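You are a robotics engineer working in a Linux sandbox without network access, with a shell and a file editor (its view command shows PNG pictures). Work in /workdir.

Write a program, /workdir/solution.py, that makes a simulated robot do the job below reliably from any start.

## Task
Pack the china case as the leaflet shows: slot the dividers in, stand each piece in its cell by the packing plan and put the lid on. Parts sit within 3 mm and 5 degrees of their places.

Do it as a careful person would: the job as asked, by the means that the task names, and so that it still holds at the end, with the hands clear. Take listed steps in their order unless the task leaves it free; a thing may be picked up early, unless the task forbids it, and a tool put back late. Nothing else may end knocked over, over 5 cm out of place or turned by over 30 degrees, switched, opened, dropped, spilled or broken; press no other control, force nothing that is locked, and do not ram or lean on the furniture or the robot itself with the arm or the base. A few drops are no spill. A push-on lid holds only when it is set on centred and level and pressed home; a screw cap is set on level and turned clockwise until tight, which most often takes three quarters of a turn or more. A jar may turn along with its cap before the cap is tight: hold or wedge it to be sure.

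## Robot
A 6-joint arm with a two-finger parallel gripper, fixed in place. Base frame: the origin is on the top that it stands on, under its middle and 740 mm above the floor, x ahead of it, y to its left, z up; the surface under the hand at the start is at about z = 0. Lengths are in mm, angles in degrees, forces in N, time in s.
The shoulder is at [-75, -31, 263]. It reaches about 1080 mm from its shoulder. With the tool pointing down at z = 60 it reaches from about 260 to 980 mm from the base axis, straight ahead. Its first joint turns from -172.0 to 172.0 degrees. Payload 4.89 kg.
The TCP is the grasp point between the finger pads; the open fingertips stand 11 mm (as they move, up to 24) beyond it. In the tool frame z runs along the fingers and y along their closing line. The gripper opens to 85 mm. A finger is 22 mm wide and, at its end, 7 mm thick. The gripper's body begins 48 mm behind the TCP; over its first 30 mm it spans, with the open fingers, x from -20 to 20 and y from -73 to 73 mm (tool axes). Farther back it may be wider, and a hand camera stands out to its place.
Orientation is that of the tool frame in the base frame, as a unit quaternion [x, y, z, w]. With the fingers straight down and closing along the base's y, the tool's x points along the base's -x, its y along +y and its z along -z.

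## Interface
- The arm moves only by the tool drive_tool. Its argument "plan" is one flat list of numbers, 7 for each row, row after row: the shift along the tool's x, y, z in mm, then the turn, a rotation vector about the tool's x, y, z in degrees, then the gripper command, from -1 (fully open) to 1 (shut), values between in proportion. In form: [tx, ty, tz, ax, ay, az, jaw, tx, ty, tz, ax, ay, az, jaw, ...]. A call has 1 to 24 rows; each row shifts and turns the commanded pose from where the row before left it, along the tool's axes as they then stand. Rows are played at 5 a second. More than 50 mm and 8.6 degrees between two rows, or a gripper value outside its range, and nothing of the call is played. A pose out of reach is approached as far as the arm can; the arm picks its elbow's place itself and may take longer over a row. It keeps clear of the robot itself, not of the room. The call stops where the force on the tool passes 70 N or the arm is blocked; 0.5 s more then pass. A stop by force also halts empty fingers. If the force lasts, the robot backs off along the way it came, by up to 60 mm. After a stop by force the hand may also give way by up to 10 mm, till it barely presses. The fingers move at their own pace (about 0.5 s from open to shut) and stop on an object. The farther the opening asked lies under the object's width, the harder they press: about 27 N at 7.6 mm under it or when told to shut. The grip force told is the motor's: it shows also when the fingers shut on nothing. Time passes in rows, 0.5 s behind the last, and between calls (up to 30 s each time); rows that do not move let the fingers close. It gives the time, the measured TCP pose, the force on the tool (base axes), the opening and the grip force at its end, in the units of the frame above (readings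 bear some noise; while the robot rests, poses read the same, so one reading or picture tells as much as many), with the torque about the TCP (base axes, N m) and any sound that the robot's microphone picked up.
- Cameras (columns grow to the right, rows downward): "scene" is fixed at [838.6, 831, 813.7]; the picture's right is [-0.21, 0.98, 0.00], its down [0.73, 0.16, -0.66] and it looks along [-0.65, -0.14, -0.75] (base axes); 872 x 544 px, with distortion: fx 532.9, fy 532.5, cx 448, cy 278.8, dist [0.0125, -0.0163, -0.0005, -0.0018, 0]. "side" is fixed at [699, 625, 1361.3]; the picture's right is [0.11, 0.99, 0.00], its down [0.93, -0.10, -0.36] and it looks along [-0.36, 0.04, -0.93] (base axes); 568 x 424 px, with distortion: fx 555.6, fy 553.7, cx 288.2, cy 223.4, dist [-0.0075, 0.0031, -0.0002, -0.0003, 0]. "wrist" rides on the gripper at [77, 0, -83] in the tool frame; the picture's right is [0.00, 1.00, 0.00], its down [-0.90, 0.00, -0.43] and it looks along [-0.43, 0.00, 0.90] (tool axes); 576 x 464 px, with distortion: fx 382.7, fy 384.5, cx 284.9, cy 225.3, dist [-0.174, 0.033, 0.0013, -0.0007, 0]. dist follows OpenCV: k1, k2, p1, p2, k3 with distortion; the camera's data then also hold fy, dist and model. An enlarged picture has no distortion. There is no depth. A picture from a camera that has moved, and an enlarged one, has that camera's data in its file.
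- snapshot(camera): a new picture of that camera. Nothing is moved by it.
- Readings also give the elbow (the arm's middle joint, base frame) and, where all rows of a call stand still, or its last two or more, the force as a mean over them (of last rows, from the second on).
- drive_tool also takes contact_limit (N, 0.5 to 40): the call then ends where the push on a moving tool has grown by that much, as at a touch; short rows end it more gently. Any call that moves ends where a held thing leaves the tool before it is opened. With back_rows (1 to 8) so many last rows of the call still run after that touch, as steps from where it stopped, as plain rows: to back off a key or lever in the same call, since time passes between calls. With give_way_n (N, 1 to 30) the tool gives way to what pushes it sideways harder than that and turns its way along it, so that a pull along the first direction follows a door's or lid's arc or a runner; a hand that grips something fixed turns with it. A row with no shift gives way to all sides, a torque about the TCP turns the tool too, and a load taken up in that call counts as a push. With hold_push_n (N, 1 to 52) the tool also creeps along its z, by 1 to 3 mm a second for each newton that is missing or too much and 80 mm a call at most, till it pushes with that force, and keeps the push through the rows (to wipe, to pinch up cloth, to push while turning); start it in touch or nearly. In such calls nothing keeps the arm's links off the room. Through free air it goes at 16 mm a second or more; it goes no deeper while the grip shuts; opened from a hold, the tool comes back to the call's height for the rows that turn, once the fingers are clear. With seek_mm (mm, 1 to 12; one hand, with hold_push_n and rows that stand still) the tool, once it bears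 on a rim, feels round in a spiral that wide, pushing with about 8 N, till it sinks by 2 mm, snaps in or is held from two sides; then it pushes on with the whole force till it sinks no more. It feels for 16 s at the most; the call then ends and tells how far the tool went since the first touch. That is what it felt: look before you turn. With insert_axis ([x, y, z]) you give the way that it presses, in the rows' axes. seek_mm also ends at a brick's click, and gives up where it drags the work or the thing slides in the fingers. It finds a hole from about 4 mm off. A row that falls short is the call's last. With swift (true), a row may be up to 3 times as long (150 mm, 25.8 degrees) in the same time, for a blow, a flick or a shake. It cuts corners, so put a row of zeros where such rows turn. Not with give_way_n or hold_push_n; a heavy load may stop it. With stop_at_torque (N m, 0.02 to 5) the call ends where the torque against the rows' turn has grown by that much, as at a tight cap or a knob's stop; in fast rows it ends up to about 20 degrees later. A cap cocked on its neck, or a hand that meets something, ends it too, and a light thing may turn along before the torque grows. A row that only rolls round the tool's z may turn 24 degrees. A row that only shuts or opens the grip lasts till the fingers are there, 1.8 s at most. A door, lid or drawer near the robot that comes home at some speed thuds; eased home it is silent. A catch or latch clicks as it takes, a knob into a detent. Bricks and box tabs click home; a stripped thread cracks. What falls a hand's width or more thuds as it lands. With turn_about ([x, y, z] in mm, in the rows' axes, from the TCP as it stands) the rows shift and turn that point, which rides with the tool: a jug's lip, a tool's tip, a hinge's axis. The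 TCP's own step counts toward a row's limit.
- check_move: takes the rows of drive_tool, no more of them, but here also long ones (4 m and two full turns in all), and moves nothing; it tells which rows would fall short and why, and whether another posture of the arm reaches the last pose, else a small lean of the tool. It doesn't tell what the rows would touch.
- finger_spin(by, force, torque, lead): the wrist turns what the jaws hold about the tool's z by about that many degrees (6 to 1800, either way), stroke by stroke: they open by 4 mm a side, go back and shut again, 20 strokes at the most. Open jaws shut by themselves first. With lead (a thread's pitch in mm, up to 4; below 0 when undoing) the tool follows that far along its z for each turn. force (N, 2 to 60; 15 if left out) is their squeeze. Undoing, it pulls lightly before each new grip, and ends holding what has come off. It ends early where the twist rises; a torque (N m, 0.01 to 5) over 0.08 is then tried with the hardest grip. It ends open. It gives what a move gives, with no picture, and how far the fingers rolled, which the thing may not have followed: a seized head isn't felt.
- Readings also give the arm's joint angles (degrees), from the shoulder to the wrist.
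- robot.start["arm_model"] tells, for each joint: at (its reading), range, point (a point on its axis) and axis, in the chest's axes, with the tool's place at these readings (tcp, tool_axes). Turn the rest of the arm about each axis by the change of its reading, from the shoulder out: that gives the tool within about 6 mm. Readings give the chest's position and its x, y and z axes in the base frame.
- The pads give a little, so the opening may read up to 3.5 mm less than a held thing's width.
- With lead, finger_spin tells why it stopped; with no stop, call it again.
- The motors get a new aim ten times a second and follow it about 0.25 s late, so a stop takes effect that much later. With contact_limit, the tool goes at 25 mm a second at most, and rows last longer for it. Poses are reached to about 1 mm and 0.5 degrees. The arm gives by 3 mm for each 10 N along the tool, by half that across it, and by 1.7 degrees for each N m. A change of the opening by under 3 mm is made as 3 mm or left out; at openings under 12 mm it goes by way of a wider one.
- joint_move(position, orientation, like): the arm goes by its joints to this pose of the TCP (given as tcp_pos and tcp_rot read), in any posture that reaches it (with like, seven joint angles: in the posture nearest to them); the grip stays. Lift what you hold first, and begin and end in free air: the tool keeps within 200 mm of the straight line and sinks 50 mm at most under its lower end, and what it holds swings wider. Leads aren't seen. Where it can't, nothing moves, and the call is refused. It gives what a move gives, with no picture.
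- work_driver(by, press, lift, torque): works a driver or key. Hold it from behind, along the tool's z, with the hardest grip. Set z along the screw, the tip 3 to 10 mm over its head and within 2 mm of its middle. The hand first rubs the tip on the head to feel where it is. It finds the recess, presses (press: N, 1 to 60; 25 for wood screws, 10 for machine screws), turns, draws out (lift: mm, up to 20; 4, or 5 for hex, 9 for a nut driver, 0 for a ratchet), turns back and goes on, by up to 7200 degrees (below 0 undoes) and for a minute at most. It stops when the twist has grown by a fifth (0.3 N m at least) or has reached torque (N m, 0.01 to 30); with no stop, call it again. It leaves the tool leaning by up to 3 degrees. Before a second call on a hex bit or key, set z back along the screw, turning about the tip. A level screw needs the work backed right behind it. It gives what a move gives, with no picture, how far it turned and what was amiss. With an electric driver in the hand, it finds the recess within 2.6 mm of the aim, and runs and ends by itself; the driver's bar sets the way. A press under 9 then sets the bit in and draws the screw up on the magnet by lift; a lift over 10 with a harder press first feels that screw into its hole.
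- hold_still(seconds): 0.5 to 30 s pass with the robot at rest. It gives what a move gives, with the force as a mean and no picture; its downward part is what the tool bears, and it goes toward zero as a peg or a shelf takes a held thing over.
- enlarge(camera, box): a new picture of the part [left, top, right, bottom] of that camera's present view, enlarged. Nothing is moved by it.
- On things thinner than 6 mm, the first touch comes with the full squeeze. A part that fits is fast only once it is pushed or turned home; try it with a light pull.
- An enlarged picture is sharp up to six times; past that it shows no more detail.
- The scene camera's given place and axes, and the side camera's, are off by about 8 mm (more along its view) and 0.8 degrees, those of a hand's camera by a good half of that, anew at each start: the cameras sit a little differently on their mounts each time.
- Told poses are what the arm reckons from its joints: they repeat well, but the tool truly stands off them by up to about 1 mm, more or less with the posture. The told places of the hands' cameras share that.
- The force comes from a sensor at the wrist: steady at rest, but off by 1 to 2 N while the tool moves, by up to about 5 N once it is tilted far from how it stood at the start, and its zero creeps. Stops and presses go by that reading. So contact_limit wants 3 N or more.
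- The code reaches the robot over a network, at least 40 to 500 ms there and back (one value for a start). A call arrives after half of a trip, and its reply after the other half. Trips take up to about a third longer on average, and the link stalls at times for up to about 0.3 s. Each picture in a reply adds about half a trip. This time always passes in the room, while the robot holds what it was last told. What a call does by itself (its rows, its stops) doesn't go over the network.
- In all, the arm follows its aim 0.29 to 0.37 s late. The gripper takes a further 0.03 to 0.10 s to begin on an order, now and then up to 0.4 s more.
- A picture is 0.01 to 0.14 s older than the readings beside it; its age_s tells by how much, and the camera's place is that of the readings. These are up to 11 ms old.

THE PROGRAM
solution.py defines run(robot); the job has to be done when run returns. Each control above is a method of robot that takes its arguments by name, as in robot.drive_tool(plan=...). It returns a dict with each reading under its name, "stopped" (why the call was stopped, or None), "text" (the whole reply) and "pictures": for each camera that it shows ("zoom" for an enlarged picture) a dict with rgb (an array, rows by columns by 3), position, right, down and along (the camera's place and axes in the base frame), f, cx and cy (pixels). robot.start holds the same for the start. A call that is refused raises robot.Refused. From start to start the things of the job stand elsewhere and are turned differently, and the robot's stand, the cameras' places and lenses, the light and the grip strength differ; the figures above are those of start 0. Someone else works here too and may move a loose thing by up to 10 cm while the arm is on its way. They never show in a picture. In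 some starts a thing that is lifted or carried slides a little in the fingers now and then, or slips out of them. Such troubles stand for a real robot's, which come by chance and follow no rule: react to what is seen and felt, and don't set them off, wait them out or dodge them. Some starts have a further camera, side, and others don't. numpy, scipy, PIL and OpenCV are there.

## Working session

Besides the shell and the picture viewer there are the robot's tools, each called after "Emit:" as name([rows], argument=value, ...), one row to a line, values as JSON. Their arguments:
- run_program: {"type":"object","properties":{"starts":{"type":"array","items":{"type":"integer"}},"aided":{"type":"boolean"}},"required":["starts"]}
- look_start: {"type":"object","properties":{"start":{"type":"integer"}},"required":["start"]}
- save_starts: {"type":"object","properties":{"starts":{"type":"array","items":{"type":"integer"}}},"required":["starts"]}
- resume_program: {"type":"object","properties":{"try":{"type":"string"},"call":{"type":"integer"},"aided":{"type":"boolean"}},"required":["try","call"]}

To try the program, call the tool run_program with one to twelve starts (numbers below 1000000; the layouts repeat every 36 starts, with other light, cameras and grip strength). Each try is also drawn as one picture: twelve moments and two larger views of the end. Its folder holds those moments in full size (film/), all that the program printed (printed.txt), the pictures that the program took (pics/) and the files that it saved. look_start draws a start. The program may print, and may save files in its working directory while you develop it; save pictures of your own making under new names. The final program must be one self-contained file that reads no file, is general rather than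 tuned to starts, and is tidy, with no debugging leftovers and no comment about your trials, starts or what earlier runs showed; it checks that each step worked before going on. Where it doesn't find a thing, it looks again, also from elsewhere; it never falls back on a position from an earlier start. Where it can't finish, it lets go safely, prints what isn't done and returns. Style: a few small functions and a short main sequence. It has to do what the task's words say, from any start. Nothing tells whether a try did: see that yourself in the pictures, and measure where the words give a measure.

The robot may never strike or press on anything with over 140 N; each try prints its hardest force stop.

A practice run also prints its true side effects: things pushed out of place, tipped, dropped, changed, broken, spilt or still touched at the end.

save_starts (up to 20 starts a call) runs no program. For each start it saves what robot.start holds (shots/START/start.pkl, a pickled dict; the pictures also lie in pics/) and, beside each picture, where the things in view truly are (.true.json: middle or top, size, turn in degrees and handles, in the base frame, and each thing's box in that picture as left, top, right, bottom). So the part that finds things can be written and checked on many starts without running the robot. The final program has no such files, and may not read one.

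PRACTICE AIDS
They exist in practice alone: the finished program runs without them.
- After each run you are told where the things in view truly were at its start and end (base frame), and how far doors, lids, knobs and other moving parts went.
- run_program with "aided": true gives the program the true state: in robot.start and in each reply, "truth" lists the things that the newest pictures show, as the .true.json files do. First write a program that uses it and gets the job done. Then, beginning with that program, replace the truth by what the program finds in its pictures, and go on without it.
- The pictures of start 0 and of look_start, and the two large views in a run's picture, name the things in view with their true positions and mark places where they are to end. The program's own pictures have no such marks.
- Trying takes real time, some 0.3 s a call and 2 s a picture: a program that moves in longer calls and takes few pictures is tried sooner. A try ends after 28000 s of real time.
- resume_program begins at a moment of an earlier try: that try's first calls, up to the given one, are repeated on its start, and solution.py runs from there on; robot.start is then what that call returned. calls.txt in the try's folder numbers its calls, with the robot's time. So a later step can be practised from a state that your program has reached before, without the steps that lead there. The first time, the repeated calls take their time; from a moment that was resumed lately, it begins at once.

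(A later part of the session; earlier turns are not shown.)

```bash
cd /workdir; cat dev/s4_bench.py dev/s6_job.py
```

```text
# ---------------------------------------------------------------- the table

class Bench:
    """What is known of the things on the table, and the ways of the hand among them."""

    def __init__(self, robot):
        self.arm = Arm(robot)
        self.poses, self.plan = {}, []
        self.loose, self.racked = [], []  # the pieces that stand about; the dividers in the rack
        self.fitted, self.packed = set(), set()  # the dividers and lid that are in place; the cells that are filled
        self.held = None  # the item in the fingers and the stance at which it was taken
        self.setbacks, self.blocked = 0, []  # in the present step; the grips at which the fingers met something too early
        self.cameras = [camera for camera in ('scene', 'side') if camera in robot.start['pictures']]
        eye, along = (np.array(robot.start['pictures']['scene'][key]) for key in ('position', 'along'))
        self.middle = (eye - along * eye[2] / along[2]) * [1, 1, 0]

    @property
    def case(self):
        return self.poses[CASE.name]

    def cell_floor(self, cell):
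        return place(self.case, [*cell, FLOOR])

    def racked_faces(self):
        return [place(pose, lattice(np.linspace(-.51, .51, 24) * np.ptp(item.bottom[:, 0]), (-3, 3), (16, 32, 48)))
                for item, _, pose in self.racked]

    def obstacles(self):
        points = [place(self.poses[thing.name], thing.bulk) for thing in (CASE, LID, RACK, PLAN, LEAFLET)
                  if thing.name in self.poses and not (thing is LID and self.held and self.held[0] is COVER)]
        feet = [sighting.foot for sighting in self.loose] + [self.cell_floor(cell) for cell in self.packed]
        pieces = [rings((22, 62), (22, 40), (22, 20), count=20) + foot for foot in feet]
        return cKDTree(np.vstack([STAND, *points, *pieces, *self.racked_faces()]))

    def room(self, stances, opening, obstacles):
        """The least gap between hand, wrist or load and the obstacles, or between the hand's body and the table."""
        balls = hand(opening)
        if self.held:
            item, taken = self.held
            load = (item.bottom - item.pinch) @ attitude(taken._replace(heading=0)) + [0, 0, PAD]
            balls = np.vstack([np.c_[load, np.full(len(load), 3)], balls])
        middles = np.array([np.vstack([s.position + balls[:, :3] @ attitude(s).T, posture(s)[3]]) for s in stances])
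        radii = np.r_[balls[:, 3], 50, 50, 50]
        return min((obstacles.query(middles)[0] - radii).min(), (middles[..., 2] - radii)[:, radii > 10].min() - 5)

    def reaches(self, stance):
        """Whether the arm gets there, and a little nearer to its shoulder too."""
        inward = (SHOULDER_AT - stance.position) * [1, 1, 0] / apart(stance.position, SHOULDER_AT)
        return self.arm.can_pass(route(self.arm.stance, stance._replace(position=stance.position + 8 * inward), TRAVEL, 620))

    def choose(self, stances, opening, wanted=12):
        """The first stance that is in reach and leaves the hand and its last joint the room wanted, else the roomiest."""
        def room(stance):
            return min(self.room(descent(stance), opening, obstacles), ROLL - 1 - abs(posture(stance)[1]))

        obstacles = self.obstacles()
        stances = (s for s in stances if in_reach(s) and in_reach(at_height(s, max(TRAVEL, s.position[2]))))
        stance = next(filter(self.reaches, roomy(stances, room, wanted, -8)), None)
        require(stance, 'the hand cannot get there')
        return stance

    def go(self, stance):
        """Travel there, as low and as straight as the things on the way and the robot's body allow."""
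        arm, obstacles, opening = self.arm, self.obstacles(), self.arm.reading['opening']
        ends = [at_height(s, max(s.position[2], TRAVEL)) for s in (arm.stance, stance)]
        least = min(self.room(ends, opening, obstacles), 0) - 6
        ways = (route(arm.stance, stance, height, radius) for radius in (0, 450, 620) for height in (TRAVEL, 220, 275, ABOVE_ALL))
        ways = roomy(ways, lambda way: self.room(along(way[1:5], 20), opening, obstacles), 10, least)
        corners = next(filter(arm.can_pass, ways), None)
        require(corners, 'the arm finds no way')
        for last, corner in zip(corners, corners[1:]):
            if np.linalg.norm(corner.position - last.position) + turn_between(corner, last) > 2:
                arrived = arm.move(corner) or not arm.reading['stopped'] and arm.move(corner)
                require(arrived, 'the arm was stopped on its way, or lost its load')

    def look_at(self, spot, height, heading):
        """A view from above, facing along heading or the opposite way as nearly as can be."""
        heading += 180 * (abs(wrap(heading - self.arm.stance.heading)) > 90)
        turns = (0, 180, 30, -30, 150, -150, 60, -60, 90, -90)
        self.go(self.choose((Stance(place((*spot[:2], heading + turn), [-short, 0, height]), heading + turn)
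                             for short in (0, 50, 100, 150, 220, 300) for turn in turns), 85))
        return self.arm.look()

    def tour(self):
        """Views of the whole table from the hand, beginning near it and keeping in front of the cards."""
        bearing = np.degrees(np.arctan2(self.middle[1], self.middle[0] - SHOULDER_AT[0]))
        stops = [Stance(place((*SHOULDER_AT[:2], bearing + turn), [out, 0, ABOVE_ALL]), bearing + turn + facing)
                 for turn in (-33, -11, 11, 33) for out, facing in ((480, 0), (790, 0), (420, 140))]
        hub, obstacles = Stance(self.middle + [0, 0, ABOVE_ALL], bearing), self.obstacles()
        stops = [stop for stop in stops if self.room(line(hub, stop, 20), 85, obstacles) > 20 and self.reaches(stop)]
        self.arm.set_opening(85)
        while stops:
            stops.sort(key=lambda stop: -apart(stop.position, self.arm.position))
            self.go(stops.pop())
            yield self.arm.look()

    def all_views(self):
        return chain(map(self.arm.look, self.cameras), self.tour())

    def cleared(self, view, thing):
        """The view; for a fallen thing, without the robot and all that is known to stand."""
        if thing.bulk is None:
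            view.hide(np.vstack([STAND, STAND * [1, 1, 0]]))
            for part in OPEN_HAND:
                view.hide(self.arm.position + part @ self.arm.axes.T)
            for other, solid in SOLIDS:
                if other.name in self.poses and not (other is RACK and thing.edge is YELLOWER):  # a divider shows on it
                    view.hide(place(self.poses[other.name], solid))
            for faces in self.racked_faces():
                view.hide(faces)
            for seen in self.loose:
                view.hide(rings((23, 0), (23, 64)) + seen.foot)
        return view

    def glimpse(self, view, thing):
        """How well a thing's colours fit the view, and roughly where."""
        yaws = range(0, 180 if thing is CASE or thing is LID else 360, 5)
        return search(self.cleared(view, thing), thing, self.middle, 620, yaws)

    def guesses(self, thing):
        """Where it was; then the likeliest places in one view after the other."""
        if thing.name in self.poses:
            yield self.poses[thing.name]
        for view in self.all_views():
            likely = []
            while len(likely) < 3:
                score, pose = self.glimpse(view, thing)
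                note('guess', thing.name, round(score, 2), pose.round())
                if score < (.55 if likely else .4):
                    break
                likely.append(pose)
                view.hide(place(pose, np.vstack(thing.parts)))
            yield from likely

    def inspect(self, thing, guess, height):
        """A close view of a thing near guess, and its pose; None if that isn't it or the hand can't get there."""
        for _ in range(2):
            try:
                view = self.look_at(guess, height, guess[2] + 90)
            except Setback:
                return None
            pose, sure = pin_down(self.cleared(view, thing), thing, guess)
            if apart(pose, guess) < 25:
                break
            guess = pose
        return (view, pose) if sure else None

    def find(self, thing, height=220):
        """Go and look at a thing: where it was, else where the fixed cameras or a tour show it."""
        self.arm.set_opening(85)
        for view, pose in filter(None, (self.inspect(thing, guess, height) for guess in self.guesses(thing))):
            if thing is CASE and CASE.name in self.poses:  # the label stays on its side
                pose[2] = self.case[2] + wrap(pose[2] - self.case[2], 180)
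            self.poses[thing.name] = pose
            return view
        raise Setback(f'the {thing.name} is not to be seen')

    def find_fallen(self, name):
        """The pose of a fallen divider or piece, and the item that it makes as it lies."""
        thing, item = FALLEN[name]
        self.find(thing, TRAVEL)
        note('propped', self.poses[thing.name].round(1))
        return self.poses.pop(thing.name), item

    def note_pieces(self, view):
        """Add the pieces that this view shows standing on the table, or in a cell that isn't packed yet."""
        for seen in spot_pieces(view, self.middle, 620):
            if within(self.case, seen.foot, 130, 75):
                if any(apart(seen.foot, self.cell_floor(cell)) < 28 for cell in self.packed):
                    continue
                seen = next(iter(spot_pieces(view, seen.foot + [0, 0, FLOOR], 40)), seen)
            self.loose = distinct(self.loose + [seen])

    def claim_piece(self, kind):
        """Where a loose piece of this kind stands, or None; it is struck off the list."""
        views = self.tour()
        while not any(seen.kind == kind for seen in self.loose):
            view = next(views, None)
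            if view is None:
                return None
            self.note_pieces(view)
        return self.loose.pop([seen.kind for seen in self.loose].index(kind)).foot

    def bare_spots(self):
        """Places where the table is bare, those at an easy distance from the shoulder first."""
        view, grid = self.arm.look('scene'), ground(self.middle, 400, 10)
        bare = cv2.blur(view.sample(view.masks['table'], grid), (11, 11))
        spots = grid[::3, ::3][bare[::3, ::3] > .97]
        spots = spots[self.obstacles().query(spots + [0, 0, 30])[0] > 55]
        return sorted(spots, key=lambda spot: abs(apart(spot, SHOULDER_AT) - 600) + apart(spot, self.middle) / 2)


# ---------------------------------------------------------------- the job

DIAGONALS = (45, 135, 225, 315)


def views_of_case(bench):
    """Six views of the case from above, turning all round, and four of its long sides."""
    case, stops = bench.case, []
    above = Stance(np.array([*case[:2], ABOVE_ALL]), 0)
    for turn in range(-150, 151, 60):
        stops.append([lifted(above._replace(heading=posture(above)[0] + turn), -down) for down in (0, 50, 100)])
    for side, back, height in ((90, 115, 200), (90, -10, 170), (-90, -10, 170), (-90, 115, 200)):
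        stops.append([Stance(place(case + [0, 0, side + turn], [-back, 0, height + up]), case[2] + side + turn)
                      for up in (0, 50, 100) for turn in (0, 15, -15, 30, -30)])
    for stances in stops:
        bench.go(bench.choose(stances, 85))
        yield bench.arm.look()


def survey(bench):
    """Find the things, the side of the case that bears the label, and how the wrist camera truly sits."""
    arm = bench.arm
    arm.move(at_height(arm.stance, ABOVE_ALL))
    fixed = [arm.look(camera) for camera in bench.cameras]
    for thing in (PLAN, LEAFLET, LID, RACK, CASE):
        score, pose = max((bench.glimpse(view, thing) for view in fixed), key=lambda found: found[0])
        note('glimpse', thing.name, round(score, 2), pose.round())
        if score > .45:
            bench.poses[thing.name] = pose
    bench.find(CASE, ABOVE_ALL)
    views = list(views_of_case(bench))
    case, mount, met = calibrate(views, bench.case)
    note('calibrate', case.round(2), mount.round(2), met.round(2))
    require(met.min() > .45, 'the case did not stay in its place')
    arm.mount[:] = mount
    labels = [label_share(views, case + [0, 0, turn]) for turn in (0, 180)]
    note('labels', np.round(labels, 2))
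    require(max(labels) > max(.1, 3 * min(labels)), 'the label on the case is not to be seen')
    bench.poses[CASE.name] = case + [0, 0, 180 * np.argmax(labels)]
    bench.find(LID)
    for view in views[:6]:
        bench.note_pieces(view)
    note('pieces', ' '.join('%s(%.0f,%.0f)' % (s.kind, *s.foot[:2]) for s in bench.loose))


def study_plan(bench):
    plans = (read_plan(view, bench.glimpse(view, PLAN)[1]) for view in bench.all_views())
    bench.plan = next(filter(None, plans), None)
    require(bench.plan, 'the packing plan cannot be read')


def take_divider(bench, item):
    for _ in range(3):
        view = bench.find(RACK)
        bench.racked = spot_dividers(view, bench.poses[RACK.name])
        found = sorted((pose for seen, _, pose in bench.racked if seen is item), key=lambda pose: apart(pose, SHOULDER_AT))
        if found:
            pose = refine([view], item, found[0], (5, 3, 2, 1), (3, 3, 1))[0]
            return take(bench, item, approach(bench, grips(item, [*pose[:2], 0], (pose[2], pose[2] + 180)), item.width + 16))
        rack_again(bench, item, min(ROWS, key=[row for _, row, _ in bench.racked].count))
    raise Setback(f'the {item.name} does not stay in the rack')


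def press_home(bench, item, point, heading):
    """Press a part that was put in place; if the fingers meet nothing there, it isn't fitted."""
    left = press(bench, place(bench.case, point), bench.case[2] + heading)
    if left < -2.5:
        bench.fitted.discard((item.name, *point))
    require(abs(left) < 1.8, f'the {item.name} is not home')


def slot_divider(bench, item, along):
    point, turn = ((16, 0, RIM), 0) if item is LONG else ((along, 16, RIM), 90)
    bench.find(CASE)
    if (item.name, *point) not in bench.fitted:
        take_divider(bench, item)
        seat = carry(bench, [along, 0, FLOOR - 5], (turn, turn + 180))
        require(insert(bench, seat, RIM - FLOOR, 14), f'the {item.name} does not go into its slots')
        let_go(bench)
        bench.fitted.add((item.name, *point))
    press_home(bench, item, point, turn)


def bring_piece(bench, kind, cell):
    foot = bench.claim_piece(kind)
    take_piece(bench, kind, stand_up(bench, kind) if foot is None else foot)
    set_down(bench, carry(bench, [*cell, FLOOR], DIAGONALS))


def centre_piece(bench, item, foot, cell):
    """Ease a piece over to the middle of its cell."""
    stance = approach(bench, grips(item, foot, bench.case[2] + np.array(DIAGONALS)), item.width + 10)
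    take(bench, item, stance, lift=5)
    seat = stance._replace(position=stance.position + bench.cell_floor(cell) - foot)
    bench.arm.move(lifted(seat, 5))
    set_down(bench, seat)


def pack_piece(bench, number):
    """Look into the piece's cell, and do what is wanting, until it stands in the middle."""
    kind, cell = bench.plan[number]
    for allowed in (1.7, 1.7, 2, 2.3, 2.6):
        foot = piece_in_cell(bench.find(CASE), kind, bench.cell_floor(cell))
        bench.packed.discard(cell)
        if foot is None:
            bring_piece(bench, kind, cell)
        elif apart(foot, bench.cell_floor(cell)) > allowed:
            centre_piece(bench, KINDS[kind].item, foot, cell)
        else:
            bench.loose = [seen for seen in bench.loose if apart(seen.foot, foot) > 28]
            return bench.packed.add(cell)
    raise Setback(f'the {KINDS[kind].item.name} does not stay in the middle of its cell')


def take_lid(bench):
    """Lift the lid. If it lies under the edge of the robot's stand, it is drawn out from there first."""
    bench.find(LID)
    arm, pose = bench.arm, bench.poses[LID.name]
    stance = approach(bench, grips(COVER, [*pose[:2], 0], (pose[2], pose[2] + 180)), COVER.width + 20)
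    take(bench, COVER, stance, lift=20)
    obstacles = bench.obstacles()
    aside = (stance._replace(position=stance.position + place((0, 0, bearing), [by, 0, 0]))
             for by in range(0, 90, 10) for bearing in range(0, 360, 30))
    clear = roomy(aside, lambda s: bench.room(line(s, at_height(s, TRAVEL), 8), COVER.width, obstacles), 16, -np.inf)
    stance = next(filter(bench.reaches, clear), stance)
    note('drawn', (stance.position - bench.held[1].position).round())
    bench.held = COVER, stance
    still_held = arm.move(lifted(stance, 20), step=10) and arm.move(at_height(stance, TRAVEL), step=20)
    require(still_held, 'the lid slipped out of the fingers')


def close_lid(bench):
    point = (0, 0, SHOULDER + 66)
    if (COVER.name, *point) not in bench.fitted:
        view = bench.find(CASE)
        feet = [(piece_in_cell(view, kind, bench.cell_floor(cell)), bench.cell_floor(cell)) for kind, cell in bench.plan]
        for number, (foot, middle) in enumerate(feet):
            if foot is None or apart(foot, middle) > 2.1:
                pack_piece(bench, number)
        take_lid(bench)
        require(insert(bench, carry(bench, [0, 0, SHOULDER], (0, 180)), RIM - SHOULDER, 3), 'the lid does not go on')
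        let_go(bench, 20)
        del bench.poses[LID.name]
        bench.fitted.add((COVER.name, *point))
    press_home(bench, COVER, point, 0)


def persist(bench, step, *details):
    """Do a step. After a setback: free the hand, look round there and try again. Gives the last setback, if any."""
    setback, bench.blocked = None, []
    for bench.setbacks in range(7):
        try:
            if setback:
                put_back(bench)
                if bench.plan:
                    bench.note_pieces(bench.look_at(bench.arm.position, 280, bench.arm.stance.heading))
            return step(bench, *details)
        except (Setback, ValueError, cv2.error) as error:  # the latter two: a picture that nothing can be fitted to
            note('SETBACK', error)
            setback = error
    return setback


def withdraw(bench):
    """End with the hand open, empty and clear."""
    arm = bench.arm
    try:
        put_back(bench)
    except Setback:
        arm.feel_down(at_height(arm.stance, TIP), step=3, force=6)
        let_go(bench)
    arm.move(at_height(arm.stance, ABOVE_ALL))


STEPS = [('finding the things', survey), ('reading the plan', study_plan), (LONG.name, slot_divider, LONG, 0),
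         *((SHORT.name, slot_divider, SHORT, along) for along in (-PITCH, 0, PITCH)),
         *((KINDS[kind].item.name, pack_piece, number) for number, kind in enumerate(CONTENTS)),
         (COVER.name, close_lid)]


def run(robot):
    bench = Bench(robot)
    for done, (_, *step) in enumerate(STEPS):
        setback = persist(bench, *step)
        if setback:
            print(f'Stopped, as {setback}. Not done: {", ".join(name for name, *_ in STEPS[done:])}.')
            break
    withdraw(bench)
```

```bash
cd /workdir; cat dev/s5_hands.py; cat dev/x_rack.py dev/rk.sh dev/build.sh
```

```text
# ---------------------------------------------------------------- handling

TILTS = (0, -10, -20, 10, -30, 20, -38, 30, -45)
TURNS = np.array(sorted(range(-180, 180, 10), key=abs))
UP = np.array([0, 0, 1])


def grips(item, foot, headings):
    """Stances at which an upright item can be taken; the hand tilts only for want of reach or room."""
    return (grip_stance(place((*foot[:2], heading), item.pinch + [0, 0, foot[2]]), heading, tilt)
            for tilt in TILTS for heading in headings)


def untried(bench, stances):
    return (s for s in stances if not any(alike(s, blocked) for blocked in bench.blocked))


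def approach(bench, stances, opening):
    """Open the fingers and bring them over the first stance that will do."""
    stance = bench.choose(untried(bench, stances), opening, 3)
    note('approach', stance.position.round(), np.round(stance[1:]))
    bench.arm.set_opening(opening)
    bench.go(lifted(stance, 50))
    return stance


def take(bench, item, stance, lift=None, side=UP):
    """Come round an item from that side, grip it and lift it."""
    arm = bench.arm
    arm.move(stance._replace(position=stance.position + 45 * side))
    arm.feel_down(stance)
    if (arm.position - stance.position) @ side > 2.5:
        bench.blocked.append(stance)
        raise Setback(f'something is in the way at the {item.name}')
    least = item.width - 12 if stance.position[2] < TIP + 2 else 0  # shut, the fingers would reach into the table
    require(arm.grip(least) and -4.5 < arm.reading['opening'] - item.width < 1.7, f'the fingers missed the {item.name}')
    bench.held = item, stance
    note('gripped', item.name)
    require(arm.move(lifted(stance, lift or TRAVEL - stance.position[2]), step=20), f'the {item.name} slipped out of the fingers')


def take_piece(bench, kind, foot):
    """Take a standing piece, after a last look from close by."""
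    arm, item = bench.arm, KINDS[kind].item
    stance = approach(bench, grips(item, foot, arm.stance.heading + TURNS), item.width + (11 if foot[2] else 16))
    found = [seen.foot for seen in spot_pieces(arm.look(), foot, 45, 1.25) if seen.kind == kind and apart(seen.foot, foot) < 20]
    require(found, f'the {item.name} is no longer there')
    take(bench, item, grip_stance(found[0] + item.pinch, *stance[1:]))


def carry(bench, spot, turns):
    """Bring the held item to the case and look how it lies in the fingers. Gives the stance that seats it at spot."""
    arm, (item, taken) = bench.arm, bench.held

    def seat(heading, slid=np.zeros(4)):
        pinch = item.pinch - spin('y', -slid[3]) @ slid[:3] + [0, 0, spot[2]]
        return grip_stance(place((*place(bench.case, spot)[:2], heading), pinch), heading, taken.tilt + slid[3])

    headings = sorted(bench.case[2] + np.array(turns), key=lambda heading: abs(wrap(heading - taken.heading)))
    heading = bench.choose((at_height(seat(h), TRAVEL) for h in headings if abs(posture(seat(h))[1]) < 155), item.width).heading
    lens = attitude(Stance(None, 0, taken.tilt)) @ [77, 0, -83]
    ahead = lens[0] + (TRAVEL + lens[2] - RIM) * np.tan(np.radians(25 + taken.tilt))
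    aside = PITCH / 2 * (-1) ** bench.setbacks  # no slot is in line with the item, and a new try has a new background
    bench.go(bench.choose((Stance(place((*bench.case[:2], heading), [-ahead * part, aside, TRAVEL + up]), heading, taken.tilt)
                           for part in (1, .6, 0) for up in (0, 50)), item.width))
    view = arm.look()
    require(item is COVER or stands_still(view, bench.case), 'the case has moved')
    level = arm.axes @ attitude(Stance(None, 0, taken.tilt)).T
    slid, met = in_fingers(view, item, arm.position + PAD * arm.axes[:, 2], level)
    note('slid', item.name, slid.round(1), round(met, 2), taken.tilt)
    require(item.end or met > .55, f'the {item.name} does not sit right in the fingers')
    bench.go(at_height(seat(heading, slid), TRAVEL))
    return seat(heading, slid)


def insert(bench, seat, depth, spare):
    """Lower the held item into a snug seat this deep, feeling for the way in if it lands on the rim."""
    arm, over = bench.arm, lifted(seat, depth + 12)
    if arm.feel_down(over) > 2.5:
        return False
    arm.settle(over)
    left = arm.feel_down(lifted(seat, -2), step=2, force=3) - 2
    for size in (1, 1.6, 2.4):
        if left < spare or arm.reading['opening'] < 1.5:
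            break
        arm.wiggle(size, seat)
        left = arm.feel_down(at_height(arm.stance, seat.position[2] - 2), step=2, force=3) - 2
        note('wiggled', size, round(left, 1))
    note('seated', round(left, 1))
    return left < spare


def let_go(bench, spread=10):
    arm = bench.arm
    arm.set_opening(arm.reading['opening'] + spread)
    bench.held = None
    if arm.position[2] < TRAVEL:
        arm.move(at_height(arm.stance, TRAVEL), step=20)


def set_down(bench, seat):
    """Lower the held item until it stands at seat, and leave it there."""
    arm, name = bench.arm, bench.held[0].name
    if arm.position[2] > seat.position[2] + 10:
        require(arm.feel_down(lifted(seat, 7)) < 2.5, f'something is in the way of the {name}')
    arm.feel_down(lifted(seat, -7), step=1.5, force=3)
    note('placed', round(arm.position[2] - seat.position[2], 1))
    require(arm.reading['stopped'], f'the {name} finds no floor')
    let_go(bench)


def press(bench, point, heading):
    """Press on a point with the shut fingers. Gives how much too high it stays."""
    arm, aim = bench.arm, Stance(point + [0, 0, TIP], heading)
    arm.set_opening(0)
    aim = bench.choose((aim, aim._replace(heading=heading + 180)), 0, -5)
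    bench.go(lifted(aim, 45))
    arm.feel_down(lifted(aim, 6), force=8)
    left = arm.feel_down(lifted(aim, -4), step=1, force=10) - 4
    arm.move(at_height(aim, TRAVEL), step=20)
    note('pressed', round(left, 1))
    return left


def put_back(bench):
    """Return what is still held to where it was taken, and open the hand."""
    arm = bench.arm
    if bench.held and arm.grip():
        item, taken = bench.held
        arm.move(at_height(arm.stance, TRAVEL), step=10)
        bench.go(at_height(taken, TRAVEL))
        if item is LONG or item is SHORT:
            insert(bench, taken, 12, 3)
        arm.feel_down(lifted(taken, -3), step=3, force=6)
    let_go(bench, 14)
    arm.set_opening(85)


# ---------------------------------------------------------------- what has fallen

RIGHTING = ((0, -50), (0, -43), (180, 35), (0, -58), (180, 24))  # turn and tilt of grips that can stand a piece up
OVERHANG, LEAN = 44, 63


def lying_grips(item, pose, choices):
    return [grip_stance(place(pose, item.pinch), pose[2] + turn, *angles) for turn, *angles in choices]


def put_down(bench, seats):
    """Leave the held piece at the first of these seats that has room. Gives that spot."""
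    seat = bench.choose(seats, bench.held[0].width + 10, 8)
    bench.go(at_height(seat, TRAVEL))
    set_down(bench, seat)
    return (seat.position + PAD * attitude(seat)[:, 2]) * [1, 1, 0]


def make_room(bench, pose):
    """Set aside the pieces that stand too close to a fallen thing. True if there were any."""
    near = [seen for seen in bench.loose if apart(seen.foot, pose) < 88 and not seen.foot[2]]
    for seen in near:
        spots = [spot for spot in bench.bare_spots() if apart(spot, pose) > 130]
        bench.loose = [other for other in bench.loose if other is not seen]
        take_piece(bench, seen.kind, seen.foot)
        item, taken = bench.held
        seats = (grip_stance(spot + item.pinch, taken.heading + turn, taken.tilt) for spot in spots for turn in TURNS)
        bench.loose.append(seen._replace(foot=put_down(bench, seats)))
    return bool(near)


def take_fallen(bench, kind, pose):
    """Take a fallen piece by its sides or, if it lies close along something, by its ends."""
    def merit(way):
        item, stances = way
        rooms = [bench.room(descent(s), item.width + 14, obstacles) for s in stances if in_reach(s)]
        return min(max(rooms, default=-99), 3) - 9 * sum(alike(s, blocked) for s in stances for blocked in bench.blocked)

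    def slants(*turns):
        return [(turn, tilt, lean) for lean in (0, 12, -12) for tilt in (*TILTS, 38) for turn in turns]

    by_sides, (_, height), obstacles = FALLEN[kind][1], KINDS[kind].circles[0], bench.obstacles()
    by_ends = [by_sides._replace(pinch=np.array([0, off, 21]), width=height + 2) for off in (10, -10)]
    item, stances = max((by_sides, lying_grips(by_sides, pose, (*RIGHTING, *slants(0, 180)))),
                        *((item, lying_grips(item, pose, slants(90, -90))) for item in by_ends), key=merit)
    take(bench, item, approach(bench, stances, item.width + 14))


def stand_up(bench, kind):
    """Stand a fallen piece on a bare spot and give that spot. One that lies badly is first laid down better."""
    for _ in range(4):
        pose, by_sides = bench.find_fallen(kind)
        if make_room(bench, pose):
            bench.poses[FALLEN[kind][0].name] = pose
            continue
        spots = bench.bare_spots()
        take_fallen(bench, kind, pose)
        (item, grip), obstacles = bench.held, bench.obstacles()
        turn, headings = round(grip.heading - pose[2]), grip.heading + TURNS
        if (turn, grip.tilt) in RIGHTING and not grip.lean:
            tilt = grip.tilt + (SLOPE - 90 if turn else 90 - SLOPE)
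            return put_down(bench, (grip_stance(spot + [0, 0, 61], heading, tilt) for spot in spots for heading in headings))
        handy = ((*spot[:2], heading) for spot in spots for heading in headings
                 for later in lying_grips(by_sides, (*spot[:2], heading), RIGHTING[:1])
                 if abs(posture(later)[1]) < 140 and in_reach(later) and bench.room(descent(later), 60, obstacles) > 12)
        put_down(bench, (lying_grips(item, laid, [(turn, *grip[2:])])[0] for laid in handy))
    raise Setback(f'the {by_sides.name} cannot be stood up')


def rests_on_lid(lid, length):
    """Poses of a flat divider that juts out over the lid's side, each with a grip on the faces of that end."""
    for turn, half, offset in ((90, 67, 85), (270, 67, 85), (0, 123, 42), (180, 123, 42)):
        for aside in (offset, -offset):
            for lean in (LEAN, -LEAN):
                frame = lid + [0, 0, turn]
                pinch = place(frame, [13 - OVERHANG - half, aside - 3 * np.sign(lean), 61])
                middle = place(frame, [length / 2 - OVERHANG - half, aside, 0])
                yield (*middle[:2], frame[2] + 180 * (lean > 0), 42), grip_stance(pinch, frame[2], 0, lean)


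def drag_clear(bench, flat, pose):
    """Draw a fallen divider to a bare spot with the fingertips, by the way that rubs least on other things."""
    def rubbing(spot):
        shifts = np.linspace(0, (spot - face) * [1, 1, 0], int(apart(spot, face) / 15) + 2)
        overlap = np.maximum(14 - obstacles.query(edge + shifts[:, None], distance_upper_bound=14)[0], 0)
        return overlap.sum() + 4 * overlap[-1].sum() + len(shifts)

    arm, obstacles, face = bench.arm, bench.obstacles(), place(pose, [0, 0, 4])
    edge = np.vstack([place(pose[:3], flat.bottom) + [0, 0, face[2] + up] for up in (12, 38)])
    spots = [spot for spot in bench.bare_spots() if 350 < apart(spot, SHOULDER_AT) < 850]
    require(spots, 'there is no bare spot on the table')
    shift = (min(spots, key=rubbing) - face) * [1, 1, 0]
    note('drag', shift.round())
    stances = (grip_stance(face + (TIP - PAD) * UP, pose[2] + turn, tilt) for tilt in TILTS for turn in (0, 180, 90, -90))
    stance = approach(bench, (s for s in stances if in_reach(s._replace(position=s.position + shift))), 0)
    arm.feel_down(lifted(stance, -10))
    arm.rub(line(arm.stance, arm.stance._replace(position=arm.position + shift), 5))
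    arm.move(at_height(arm.stance, TRAVEL), step=20)


def lay_free(bench, item):
    """Bring a fallen divider to lie flat with room by its edges. Gives its pose, the item that it makes and its grips."""
    for _ in range(5):
        pose, flat = bench.find_fallen(item.name)
        obstacles = bench.obstacles()
        edges = [s for s in untried(bench, lying_grips(flat, pose[:3], [(0,), (180,)]))
                 if in_reach(at_height(s, TRAVEL)) and bench.room(descent(s), flat.width + 11, obstacles) > 6]
        if edges and pose[3] < 6:
            return pose, flat, edges
        drag_clear(bench, flat, pose)
    raise Setback(f'the {item.name} lies where the fingers cannot get round it')


def rack_again(bench, item, row):
    """Stand a fallen divider in the rack. It is laid on the lid first, so that a finger gets under its end."""
    arm, length = bench.arm, np.ptp(item.bottom[:, 0])
    bench.find(LID)
    pose, flat, edges = lay_free(bench, item)
    rack, edges = bench.poses[RACK.name], approach(bench, edges, flat.width + 11)
    rests = [(lying_grips(flat, rest, [(edges.heading - pose[2],)])[0], faces)
             for rest, faces in rests_on_lid(bench.poses[LID.name], length)]
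    chosen = bench.choose((faces for rest, faces in rests if in_reach(rest)), 52, 6)
    rest = next(rest for rest, faces in rests if faces is chosen)
    take(bench, flat, edges)
    bench.go(at_height(rest, TRAVEL))
    set_down(bench, rest)
    back, by_its_end = -attitude(chosen)[:, 2], item._replace(pinch=np.array([13 - length / 2, 0, 45]))
    seat = bench.choose((grip_stance(place((*place(rack, [along, row, 0])[:2], heading), by_its_end.pinch), heading)
                         for along in (0, length / 2 - 120, 120 - length / 2) for heading in (rack[2], rack[2] + 180)), 18, 3)
    arm.set_opening(52)
    bench.go(chosen._replace(position=chosen.position + 45 * back))
    take(bench, by_its_end, chosen, side=back)
    bench.held = by_its_end, seat
    bench.go(at_height(seat, TRAVEL))
    insert(bench, seat, 16, 6)
    let_go(bench)
# practice: let the long and the last short divider fall over the rack, three times each
STEPS[:] = STEPS[:6]
_take, DROPPED = take, []
def take(bench, item, stance, **k):
    _take(bench, item, stance, **k)
    key = len(bench.fitted)
    if (item is LONG or item is SHORT) and DROPPED.count(key) < (1, 0, 0, 2)[key]:
        DROPPED.append(key); arm = bench.arm; rng = np.random.default_rng(int(abs(bench.case[0] / 3)) + len(DROPPED))
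        rack = bench.poses[RACK.name]; back = place((0, 0, -rack[2]), (stance.position - [*rack[:2], 0]))
        opts = (Stance(place(rack, [back[0] + rng.uniform(-40, 40), back[1] + rng.uniform(-30, 30), TRAVEL]), stance.heading + rng.uniform(-25, 25), stance.tilt, rng.uniform(-8, 8)) for _ in range(20))
        bench.go(bench.choose(opts, 20)); arm.set_opening(20); arm.robot.hold_still(seconds=1)
        bench.held = None; arm.set_opening(85); bench.look_at(rack, 260, rack[2] + 90)
        note('SETBACK-truth', [(t['name'][0], place((0, 0, -rack[2]), np.array(t['centre']) - [*rack[:2], 0]).round().tolist(), round(wrap(t['yaw'] - rack[2], 180)), t['tilt'])
                               for t in arm.robot.pics[-1]['truth'] if t['name'].endswith('divider') and (t['tilt'] > 11 or t['centre'][2] not in (26, 29))])
        raise Setback('TEST drop')
#!/bin/bash
r=$1; shift
for s in "$@"; do echo == $s; awk '/^[0-9]/{n=$1} /^# (SETB|propped|drag|pressed)|Traceback|Error|passed it/{print n, $0}' /workdir/runs/${r}_start$s/log.txt | grep -v "TEST drop" | sed 's/  */ /g; s/ # / /; s/SETBACK-*//; s/\.0,/,/g; s/\.[0-9]*//g; s/propped/at/' | cut -c1-70 | head -${MAXL:-22} | tr '\n' ';'; echo; done
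#!/bin/bash
cd /workdir
if [ "$1" = dbg ]; then cat dev/s[1-9]_*.py dev/dbg.py $2 > solution.py; else cat dev/s[1-9]_*.py | grep -v '^ *note(' > solution.py; fi
python3 -m py_compile solution.py && wc -l solution.py
```

```bash
cd /workdir; cat dev/s2_vision.py
```

```text
# ---------------------------------------------------------------- seeing

def colour_masks(rgb):
    """Where each colour shows, judged against the blue of the table so that the light cancels."""
    logs = np.log(rgb + 8)
    warmth = logs @ np.float32([.5, .5, -1])
    lit = logs.mean(2) > np.log(45)
    table = lit & (warmth <= min(np.percentile(warmth, 45), -.08))
    logs = logs - (np.median(logs[table], 0) if table.sum() > 200 else np.log(np.float32([105, 135, 170])))
    a, b, light = logs[..., 0] - logs[..., 1], logs @ np.float32([.5, .5, -1]), logs.mean(2)
    red, warm = a > .2 + np.maximum(b, .1), b > .5
    masks = dict(
        warm=warm & ~red, red=red, blue=b < -.17,
        yellow=warm & (a < .13 + .27 * b),
        wood=warm & (a > .13 + .27 * b) & (a < .27 + .39 * b),
        brown=(warm & (a > .27 + .39 * b) | (b > .25) & (a > .05 + .72 * b)) & ~red,  # glossy, it turns pink
        white=(b > .14) & ~warm & (abs(a - .72 * b) < .1) & (light > -.5),
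        dark=(light < -.6) & (abs(b - .1) < .3) & ~red,
        table=(abs(a) < .11) & (abs(b) < .14))
    masks['warm'] |= masks['brown']
    masks['tan'] = (b > .28) & (light > -.45) & ~red & ~masks['brown']
    masks['vivid'] = masks['yellow'] | masks['blue'] | masks['dark'] | red
    return {name: mask.astype(np.float32) for name, mask in masks.items()}


class View:
    """A picture without distortion; mount is its camera's error (shift, turn) in the camera's axes."""

    def __init__(self, picture, mount):
        self.rgb = cv2.GaussianBlur(picture['rgb'].astype(np.float32), (0, 0), .7)
        self.masks = colour_masks(self.rgb)
        self.f, self.middle = picture['f'], np.array([picture['cx'], picture['cy']])
        self.told_place = np.array(picture['position'], float)
        self.told_axes = np.array([picture['right'], picture['down'], picture['along']], float).T
        self.mount = mount

    def frame(self, mount=None):
        mount = self.mount if mount is None else mount
        return (self.told_place + self.told_axes @ mount[:3],
                self.told_axes @ Rotation.from_rotvec(mount[3:], degrees=True).as_matrix())

    def pixels(self, points, mount=None):
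        origin, axes = self.frame(mount)
        seen = (points - origin) @ axes
        return seen[..., :2] / np.maximum(seen[..., 2:], 1e-3) * self.f + self.middle

    def inside(self, pixels, margin=3):
        return ((pixels > margin) & (pixels < np.array(self.rgb.shape[1::-1]) - 1 - margin)).all(-1)

    def sample(self, image, points):
        pixels = np.clip(self.pixels(points), -9, 9999).astype(np.float32)
        return cv2.remap(image, pixels.reshape(-1, *pixels.shape[-2:]), None, cv2.INTER_LINEAR)

    def share(self, colour, points):
        return float(self.sample(self.masks[colour], points).mean())

    def hide(self, solid):
        """Take it for bare table where this convex set of points shows."""
        pixels = self.pixels(solid)
        if abs(pixels).max() < 1e5:
            for colour, mask in self.masks.items():
                cv2.fillConvexPoly(mask, cv2.convexHull(pixels.astype(np.int32)), int(colour == 'table'))

    def scale(self, point):
        """Pixels per mm near a point."""
        return self.f / np.linalg.norm(point - self.frame()[0])


def ground(centre, span, step, z=0):
    ticks = step * np.arange(-int(span / step), int(span / step) + 1)
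    xs, ys = np.meshgrid(centre[0] + ticks, centre[1] + ticks, indexing='ij')
    return np.dstack([xs, ys, np.full(xs.shape, z)])


def search(view, thing, centre, span, yaws, step=6):
    """The score and pose at which a thing's colours fit the view best."""
    pad = int(max(np.hypot(p[:, 0], p[:, 1]).max() for _, _, p, _ in thing.probes) / step) + 2
    grid = ground(centre, span + pad * step, step)
    size = len(grid) - 2 * pad
    maps = [np.min([view.sample(view.masks[colour], grid + [0, 0, z]) for z in heights], 0) * weight / len(points)
            for colour, weight, points, heights in thing.probes]
    best = (-np.inf, None)
    for yaw in yaws:
        score = np.zeros((size, size), np.float32)
        for plane, (_, _, points, _) in zip(maps, thing.probes):
            for i, j, _ in np.rint(place((0, 0, yaw), points) / step).astype(int) + pad:
                score += plane[i:i + size, j:j + size]
        score = cv2.GaussianBlur(score, (0, 0), .6)
        i, j = np.unravel_index(score.argmax(), score.shape)
        if score[i, j] > best[0]:
            best = (float(score[i, j]), np.array([*grid[i + pad, j + pad, :2], yaw]))
    return best


def outline(view, parts, mount):
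    """Samples along the visible outline: corner indices and fractions, pixels and outward normals."""
    found, nearer, first = [], [], 0
    for part in parts:
        corners = np.clip(view.pixels(part, mount), -5000, 5000)
        hull = cv2.convexHull(corners.astype(np.float32), returnPoints=False)[:, 0]
        starts, ends = corners[hull], corners[np.roll(hull, -1)]
        lengths = np.linalg.norm(ends - starts, axis=1) + 1e-9
        normals = (ends - starts)[:, ::-1] * [1, -1] / lengths[:, None]
        run = np.arange(1, lengths.sum(), 4)
        side = np.searchsorted(np.cumsum(lengths), run).clip(0, len(hull) - 1)
        along = 1 - (np.cumsum(lengths)[side] - run) / lengths[side]
        pixels = starts[side] + along[:, None] * (ends - starts)[side]
        shown = view.inside(pixels)
        for on_edge, outward in nearer:
            shown &= (pixels @ outward.T - (on_edge * outward).sum(1)).max(1) > 1.5
        found.append(np.c_[first + hull[side], first + np.roll(hull, -1)[side], along, pixels, normals[side]][shown])
        nearer.append((starts, normals))
        first += len(part)
    found = np.vstack(found)
    return found[:, 0].astype(int), found[:, 1].astype(int), found[:, 2:3], found[:, 3:5], found[:, 5:]


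def edge_offsets(view, pixels, normals, reach, edge):
    """How far along each normal the clearest colour step lies, and whether there is one."""
    steps = np.arange(-reach - 1.5, reach + 1.6, .5)
    lines = pixels[:, None] + normals[:, None] * steps[:, None]
    profile = np.mean([cv2.remap(view.rgb, (lines + side * normals[:, None, ::-1] * [1, -1]).astype(np.float32), None,
                                 cv2.INTER_LINEAR, borderMode=cv2.BORDER_REPLICATE) for side in (-1.3, 0, 1.3)], 0)
    change = profile[:, :-2] - profile[:, 2:]
    slope = np.linalg.norm(change, axis=2) if edge is None else change @ edge
    left, mid, right = slope[:, :-2], slope[:, 1:-1], slope[:, 2:]
    peaks = np.where((mid > left) & (mid >= right), np.minimum(mid, 25) / (1 + (steps[2:-2] / reach) ** 2), 0)
    at = (np.arange(len(pixels)), peaks.argmax(1))
    shift = .25 * (left[at] - right[at]) / np.minimum(left[at] - 2 * mid[at] + right[at], -1e-6)
    return steps[2:-2][at[1]] + shift.clip(-.5, .5), (peaks[at] > 0) & (mid[at] > 5)


def fit(views, shape, edge, guess, slack, reaches):
    """Fit an outline to the views. shape(values) gives the parts and the camera's mount (None: as known).

    Gives the values, how unsure each is, and for each view the share of the outline that was met.
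    """
    guess, slack = np.append(guess, 0.), np.append(slack, .05)  # the last value: edges seem shifted by the blur
    values = guess
    for reach in reaches:
        parts, mount = shape(values[:-1])
        aims = []
        for view in views:
            i, j, along, pixels, normals = outline(view, parts, mount)
            if len(i) < 12:
                return values[:-1], slack[:-1], np.zeros(len(views))
            scale = view.scale(parts[0].mean(0))
            offsets, seen = edge_offsets(view, pixels, normals, max(reach * scale, 1.5), edge)
            aims.append((i[seen], j[seen], along[seen], normals[seen], ((pixels * normals).sum(1) + offsets)[seen], len(i)))

        def misses(trial):
            parts, mount = shape(trial[:-1])
            corners = [view.pixels(np.vstack(parts), mount) for view in views]
            return [((c[i] + along * (c[j] - c[i])) * normals).sum(1) + trial[-1] - aim
                    for c, (i, j, along, normals, aim, _) in zip(corners, aims)]

        result = least_squares(lambda trial: np.concatenate([*misses(trial), (trial - guess) / slack]), values,
                               loss='cauchy', f_scale=max(reach * scale / 4, .4), x_scale=slack, max_nfev=15)
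        values = result.x
    doubt = np.sqrt(np.diag(np.linalg.inv(result.jac.T @ result.jac + np.diag(.01 / slack ** 2))))
    met = [np.sum(abs(miss) < max(.9, .5 * scale)) / aim[-1] for miss, aim in zip(misses(values), aims)]
    return values[:-1], doubt[:-1], np.array(met)


def refine(views, thing, pose, reaches=(12, 8, 4, 2, 1), slack=None):
    """Fit the pose of a thing on the table."""
    slack = slack or thing.slack
    return fit(views, lambda p: ([place(p, part) for part in thing.parts], None), thing.edge,
               (*pose, 0, 0, 0)[:len(slack)], slack, reaches)


def traced(view, part):
    """The share of a part's outline along which the view shows an edge."""
    *_, pixels, normals = outline(view, [part], None)
    return edge_offsets(view, pixels, normals, max(1.5 * view.scale(part[0]), 1.2), None)[1].mean() if len(pixels) else 0


def divider_shift(view, end, axes):
    """How far along axes' x a divider's rear end lies from where it was expected; 0 if no end shows."""
    shifts = np.arange(-22, 22, .25)
    points = end + lattice(shifts, (-3.9, -3.4, -.7, .7, 3.4, 3.9)) @ axes.T
    lanes = np.log(view.sample(view.rgb, points) + 8).reshape(len(shifts), 3, 2, 3).mean(2)

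    def differs(steps):
        return np.linalg.norm(steps - .8 * steps.mean(-1, keepdims=True), axis=-1)

    contrast = differs(lanes[:, ::2] - lanes[:, 1:2]).min(1)
    foreign = differs(lanes[:, 1] - np.median(lanes[shifts > 12, 1], 0))
    shown = np.minimum(contrast / (foreign + .03) / 1.5, 1) * view.inside(view.pixels(end + shifts[:, None] * axes[:, 0]), 0)
    shift = shifts[np.cumsum(.5 - shown).argmax()]
    lens = (view.frame()[0] - end) @ axes  # from behind, the outline ends at the lower corner
    return shift + max(shift - lens[0], 0) * 42 / lens[2] if abs(shift) < 14 else 0


def handle_shift(view, end, axes):
    """How far along axes' x the dark handle's front end lies from where it was expected."""
    shifts = np.arange(-14, 14, .2)
    light = view.sample(view.rgb, end + lattice(shifts, (-3, 0, 3)) @ axes.T)[0, :, 1].reshape(-1, 3).mean(1)
    return shifts[ndimage.gaussian_filter1d(light, 3, order=1).argmax()]


def in_fingers(view, item, pinch, axes):
    """How a held item has slid (x, y, z) and pitched from its grip at pinch, and the share of its outline met."""
    def placed(points, values):
        return pinch + ((points - item.pinch) @ spin('y', values[3]).T + values[:3]) @ axes.T

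    fits = [fit([view], lambda values: ([placed(part, values) for part in item.parts], None), item.edge,
                np.multiply(item.slack, start), item.slack, (4, 2.5, 1.5, .8, .5))
            for start in ((0, 0, 0, 0), (-1, 0, 0, 0), (1, 0, 0, 0), (0, 0, -1, 0))]
    values, _, met = max(fits, key=lambda found: found[2][0])
    if item.end:
        shift = handle_shift if item is COVER else divider_shift
        values[0] += shift(view, placed(item.end, values), axes @ spin('y', values[3]))
    return values * [1, 0, 1, 1], met[0]  # the fingers keep it in their middle


def pin_down(view, thing, guess):
    """The pose of a thing near guess, and whether the view leaves no doubt of it."""
    searches = ((12, 4), (150, 180 if thing.bulk is None else 40))
    starts = [search(view, thing, guess, span, guess[2] + np.arange(-turn, turn + 1, 4))[1] for span, turn in searches]
    options = []
    for start in (*starts, starts[1] + [0, 0, 180]):
        pose, doubt, met = refine([view], thing, start)
        colours = sum(weight * view.share(colour, place(pose, points) + [0, 0, heights[-1]])
                      for colour, weight, points, heights in thing.probes)
        mistaken = (thing is CASE or thing is LID) and (traced(view, place(pose, MOUTH)) > .4) != (thing is CASE)
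        options.append((colours + met[0] - mistaken - (doubt[:3].max() > 2), pose))
    quality, pose = max(options, key=lambda option: option[0])
    note('pin', thing.name, np.round([o[0] for o in options], 2), pose.round(1))
    return pose, quality > (1.25 if thing.bulk is None else 1.1)


def stands_still(view, case):
    """Whether this view, even of a part, shows the case where it was."""
    pose, _, met = refine([view], CASE, case, (3, 2, 1), (.5, .5, .15))
    note('still', (pose - case).round(2), met.round(2))
    return met[0] > .35 and apart(pose, case) < 2.5


def calibrate(views, case):
    """The case's pose and the wrist camera's mount, from views of the case from all round."""
    values, _, met = fit(views, lambda v: ([place(v[:3], CASE.parts[0])], v[3:]), CASE.edge,
                         [*case, *views[0].mount], (20, 20, 10, 8, 8, 8, 1, 1, 1), (16, 12, 8, 4, 2, 1, 1))
    return values[:3], values[3:], met


def label_share(views, case):
    """How much of the label shows on the case's -y side, in the views from that side."""
    label = place(case, lattice(np.linspace(-32, 32, 17), (-67,), np.linspace(12, 28, 5)))
    outward = -spin('z', case[2])[:, 1]
    return max((view.share('red', label) for view in views if (view.frame()[0] - label[0]) @ outward > 60), default=0)


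def roundness(view, circles, grid):
    """At each point of the grid, how well the edges follow these circles about it (up to 1)."""
    step, total = grid[1, 0, 0] - grid[0, 0, 0], 0
    for radius, height in circles:
        plane = view.sample(view.rgb, grid + [0, 0, height])
        gy, gx = (cv2.Sobel(plane, -1, *order) / 8 for order in ((1, 0), (0, 1)))
        strength = (gx ** 2 + gy ** 2).sum(2) + 12
        ticks = np.arange(-int(radius / step) - 2, int(radius / step) + 3)
        spots = ticks[:, None] + 1j * ticks
        ring = np.exp(-(abs(spots) - radius / step) ** 2)
        ring = ring / ring.sum() * np.exp(2j * np.angle(spots))
        total += (cv2.filter2D((gx ** 2 - gy ** 2).sum(2) / strength, -1, ring.real)
                  + cv2.filter2D(2 * (gx * gy).sum(2) / strength, -1, ring.imag))
    return total / len(circles)


def colouring(view, kind, foot):
    """How well the colours of something round that stands at foot suit this kind of piece (up to 1)."""
    towards = view.frame()[0] - foot
    front = spin('z', np.degrees(np.arctan2(towards[1], towards[0])))
    flank = rings((21, 20), (21, 30), (19, 38)) if kind in ('dark', 'white') else rings((21.3, 62), (21.5, 52))
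    flank = flank[(flank[:, 0] > 12) | (flank[:, 2] > 60)] @ front.T + foot
    mouth = rings((6, 62), (14, 62)) + foot
    if kind == 'red':
        return view.share('red', np.vstack([flank, mouth]))
    if kind in ('yellow', 'blue'):
        return min(2 * view.share(kind, flank), 1 - view.share(kind, mouth))
    plain = 1 - 2 * sum(view.share(c, np.vstack([flank, rings((21, 61)) + foot])) for c in ('blue', 'yellow', 'red'))
    body, near = view.sample(view.rgb, flank), view.sample(view.rgb, rings((32, 20), (42, 20)) + foot)
    paler = np.log((np.median(body[..., 0]) + 8) / (np.percentile(near[..., 0], 35) + 8))
    pale = np.clip(view.share('white', flank) + paler + .3, 0, 1)
    return min(plain, pale if kind == 'white' else 1 - pale)


def refine_piece(view, kind, foot):
    """Where a piece stands exactly, and the share of its outline that was met."""
    parts = KINDS[kind].item.parts[:None if foot[2] == 0 else 2]
    spot, _, met = fit([view], lambda p: ([part + [*p, foot[2]] for part in parts], None), None, foot[:2], (5, 5), (2, 1.2, .8))
    return np.array([*spot, foot[2]]), met[0]


def spot_pieces(view, centre, span, least=1.5):
    """Sightings of the pieces that stand round centre, and at its height."""
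    grid, found = ground(centre, span, 1.6, centre[2]), []
    shown = view.inside(view.pixels(grid + [0, 0, 62]), 10)
    for circles in dict.fromkeys(kind.circles for kind in KINDS.values()):
        score = roundness(view, circles, grid) * shown
        for i, j in np.argwhere((score > .4) & (score == cv2.dilate(score, np.ones((9, 9))))):
            suits, kind = max((colouring(view, kind, grid[i, j]), kind) for kind in KINDS if KINDS[kind].circles == circles)
            if suits > .45:
                foot, met = refine_piece(view, kind, grid[i, j])
                found.append(Sighting(score[i, j] + .3 * suits + met, kind, foot))
    return distinct(sighting for sighting in found if sighting.score > least)


def distinct(sightings):
    """Of sightings at the same place the surest, and these in order."""
    kept = []
    for sighting in sorted(sightings, key=lambda sighting: -sighting.score):
        if all(apart(sighting.foot, other.foot) > 36 for other in kept):
            kept.append(sighting)
    return kept


def piece_in_cell(view, kind, middle):
    """Where a piece of this kind stands in the cell with this middle, or None."""
    grid = ground(middle, 40, 1, FLOOR)
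    score = roundness(view, KINDS[kind].circles, grid)[33:-33, 33:-33]
    foot, met = refine_piece(view, kind, grid[33:-33, 33:-33].reshape(-1, 3)[score.argmax()])
    note('sits', (foot - middle)[:2].round(1), kind, round(float(score.max()), 2), round(met, 2))
    return foot if score.max() + met > 1.25 else None


def spot_dividers(view, rack):
    """The dividers that stand in the rack, as (item, row, pose)."""
    found, along = [], np.arange(-170, 171.)
    for row in ROWS:
        lanes = place(rack, lattice(along, row + np.arange(-13, 14), (47,))).reshape(len(along), -1, 3)
        light = ndimage.uniform_filter(np.log(view.sample(view.rgb, lanes)[..., :2] + 8), (3, 2, 1))
        ridge = np.minimum(*((light[:, 4:-4] - beside).max(2) for beside in (light[:, :-8], light[:, 8:])))
        ridge = (ridge * (view.sample(view.masks['tan'], lanes)[:, 4:-4] > .5)).max(1)
        strips = ndimage.label(ndimage.binary_closing(ndimage.median_filter(ridge, 7) > .1, np.ones(13)))[0]
        for strip, in ndimage.find_objects(strips):
            for item in (LONG, SHORT):
                if abs(len(along[strip]) - np.ptp(item.bottom[:, 0])) < 16:
                    found.append((item, row, np.array([*place(rack, [along[strip].mean(), row, 0])[:2], rack[2]])))
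    return found


def read_plan(view, card):
    """Each kind of piece with the middle of its cell, the label being towards -y; None if the card isn't clear."""
    face = view.sample(view.rgb, place(card, on_card(np.linspace(-140, 140, 20), np.linspace(10, 210, 15), 31)))[0]
    paper = np.median(face[face.sum(1) >= np.median(face.sum(1))], 0)
    cells, unlike = [], []
    for up, across in zip(DISC_UPS, (-.5, .5)):
        for x, along in zip(DISC_XS, np.arange(-1.5, 2)):
            disc = place(card, on_card(x + np.linspace(-8, 8, 5), up + np.linspace(-8, 8, 5), 31))
            ink = np.median(view.sample(view.rgb, disc)[0], 0) / paper
            cells.append((PITCH * along, PITCH * across))
            unlike.append([np.linalg.norm(ink - KINDS[kind].ink) for kind in CONTENTS])
    kinds, chosen = linear_sum_assignment(np.transpose(unlike))
    if np.array(unlike)[chosen, kinds].max() < .28:
        return [(CONTENTS[kind], cells[cell]) for kind, cell in zip(kinds, chosen)]
```

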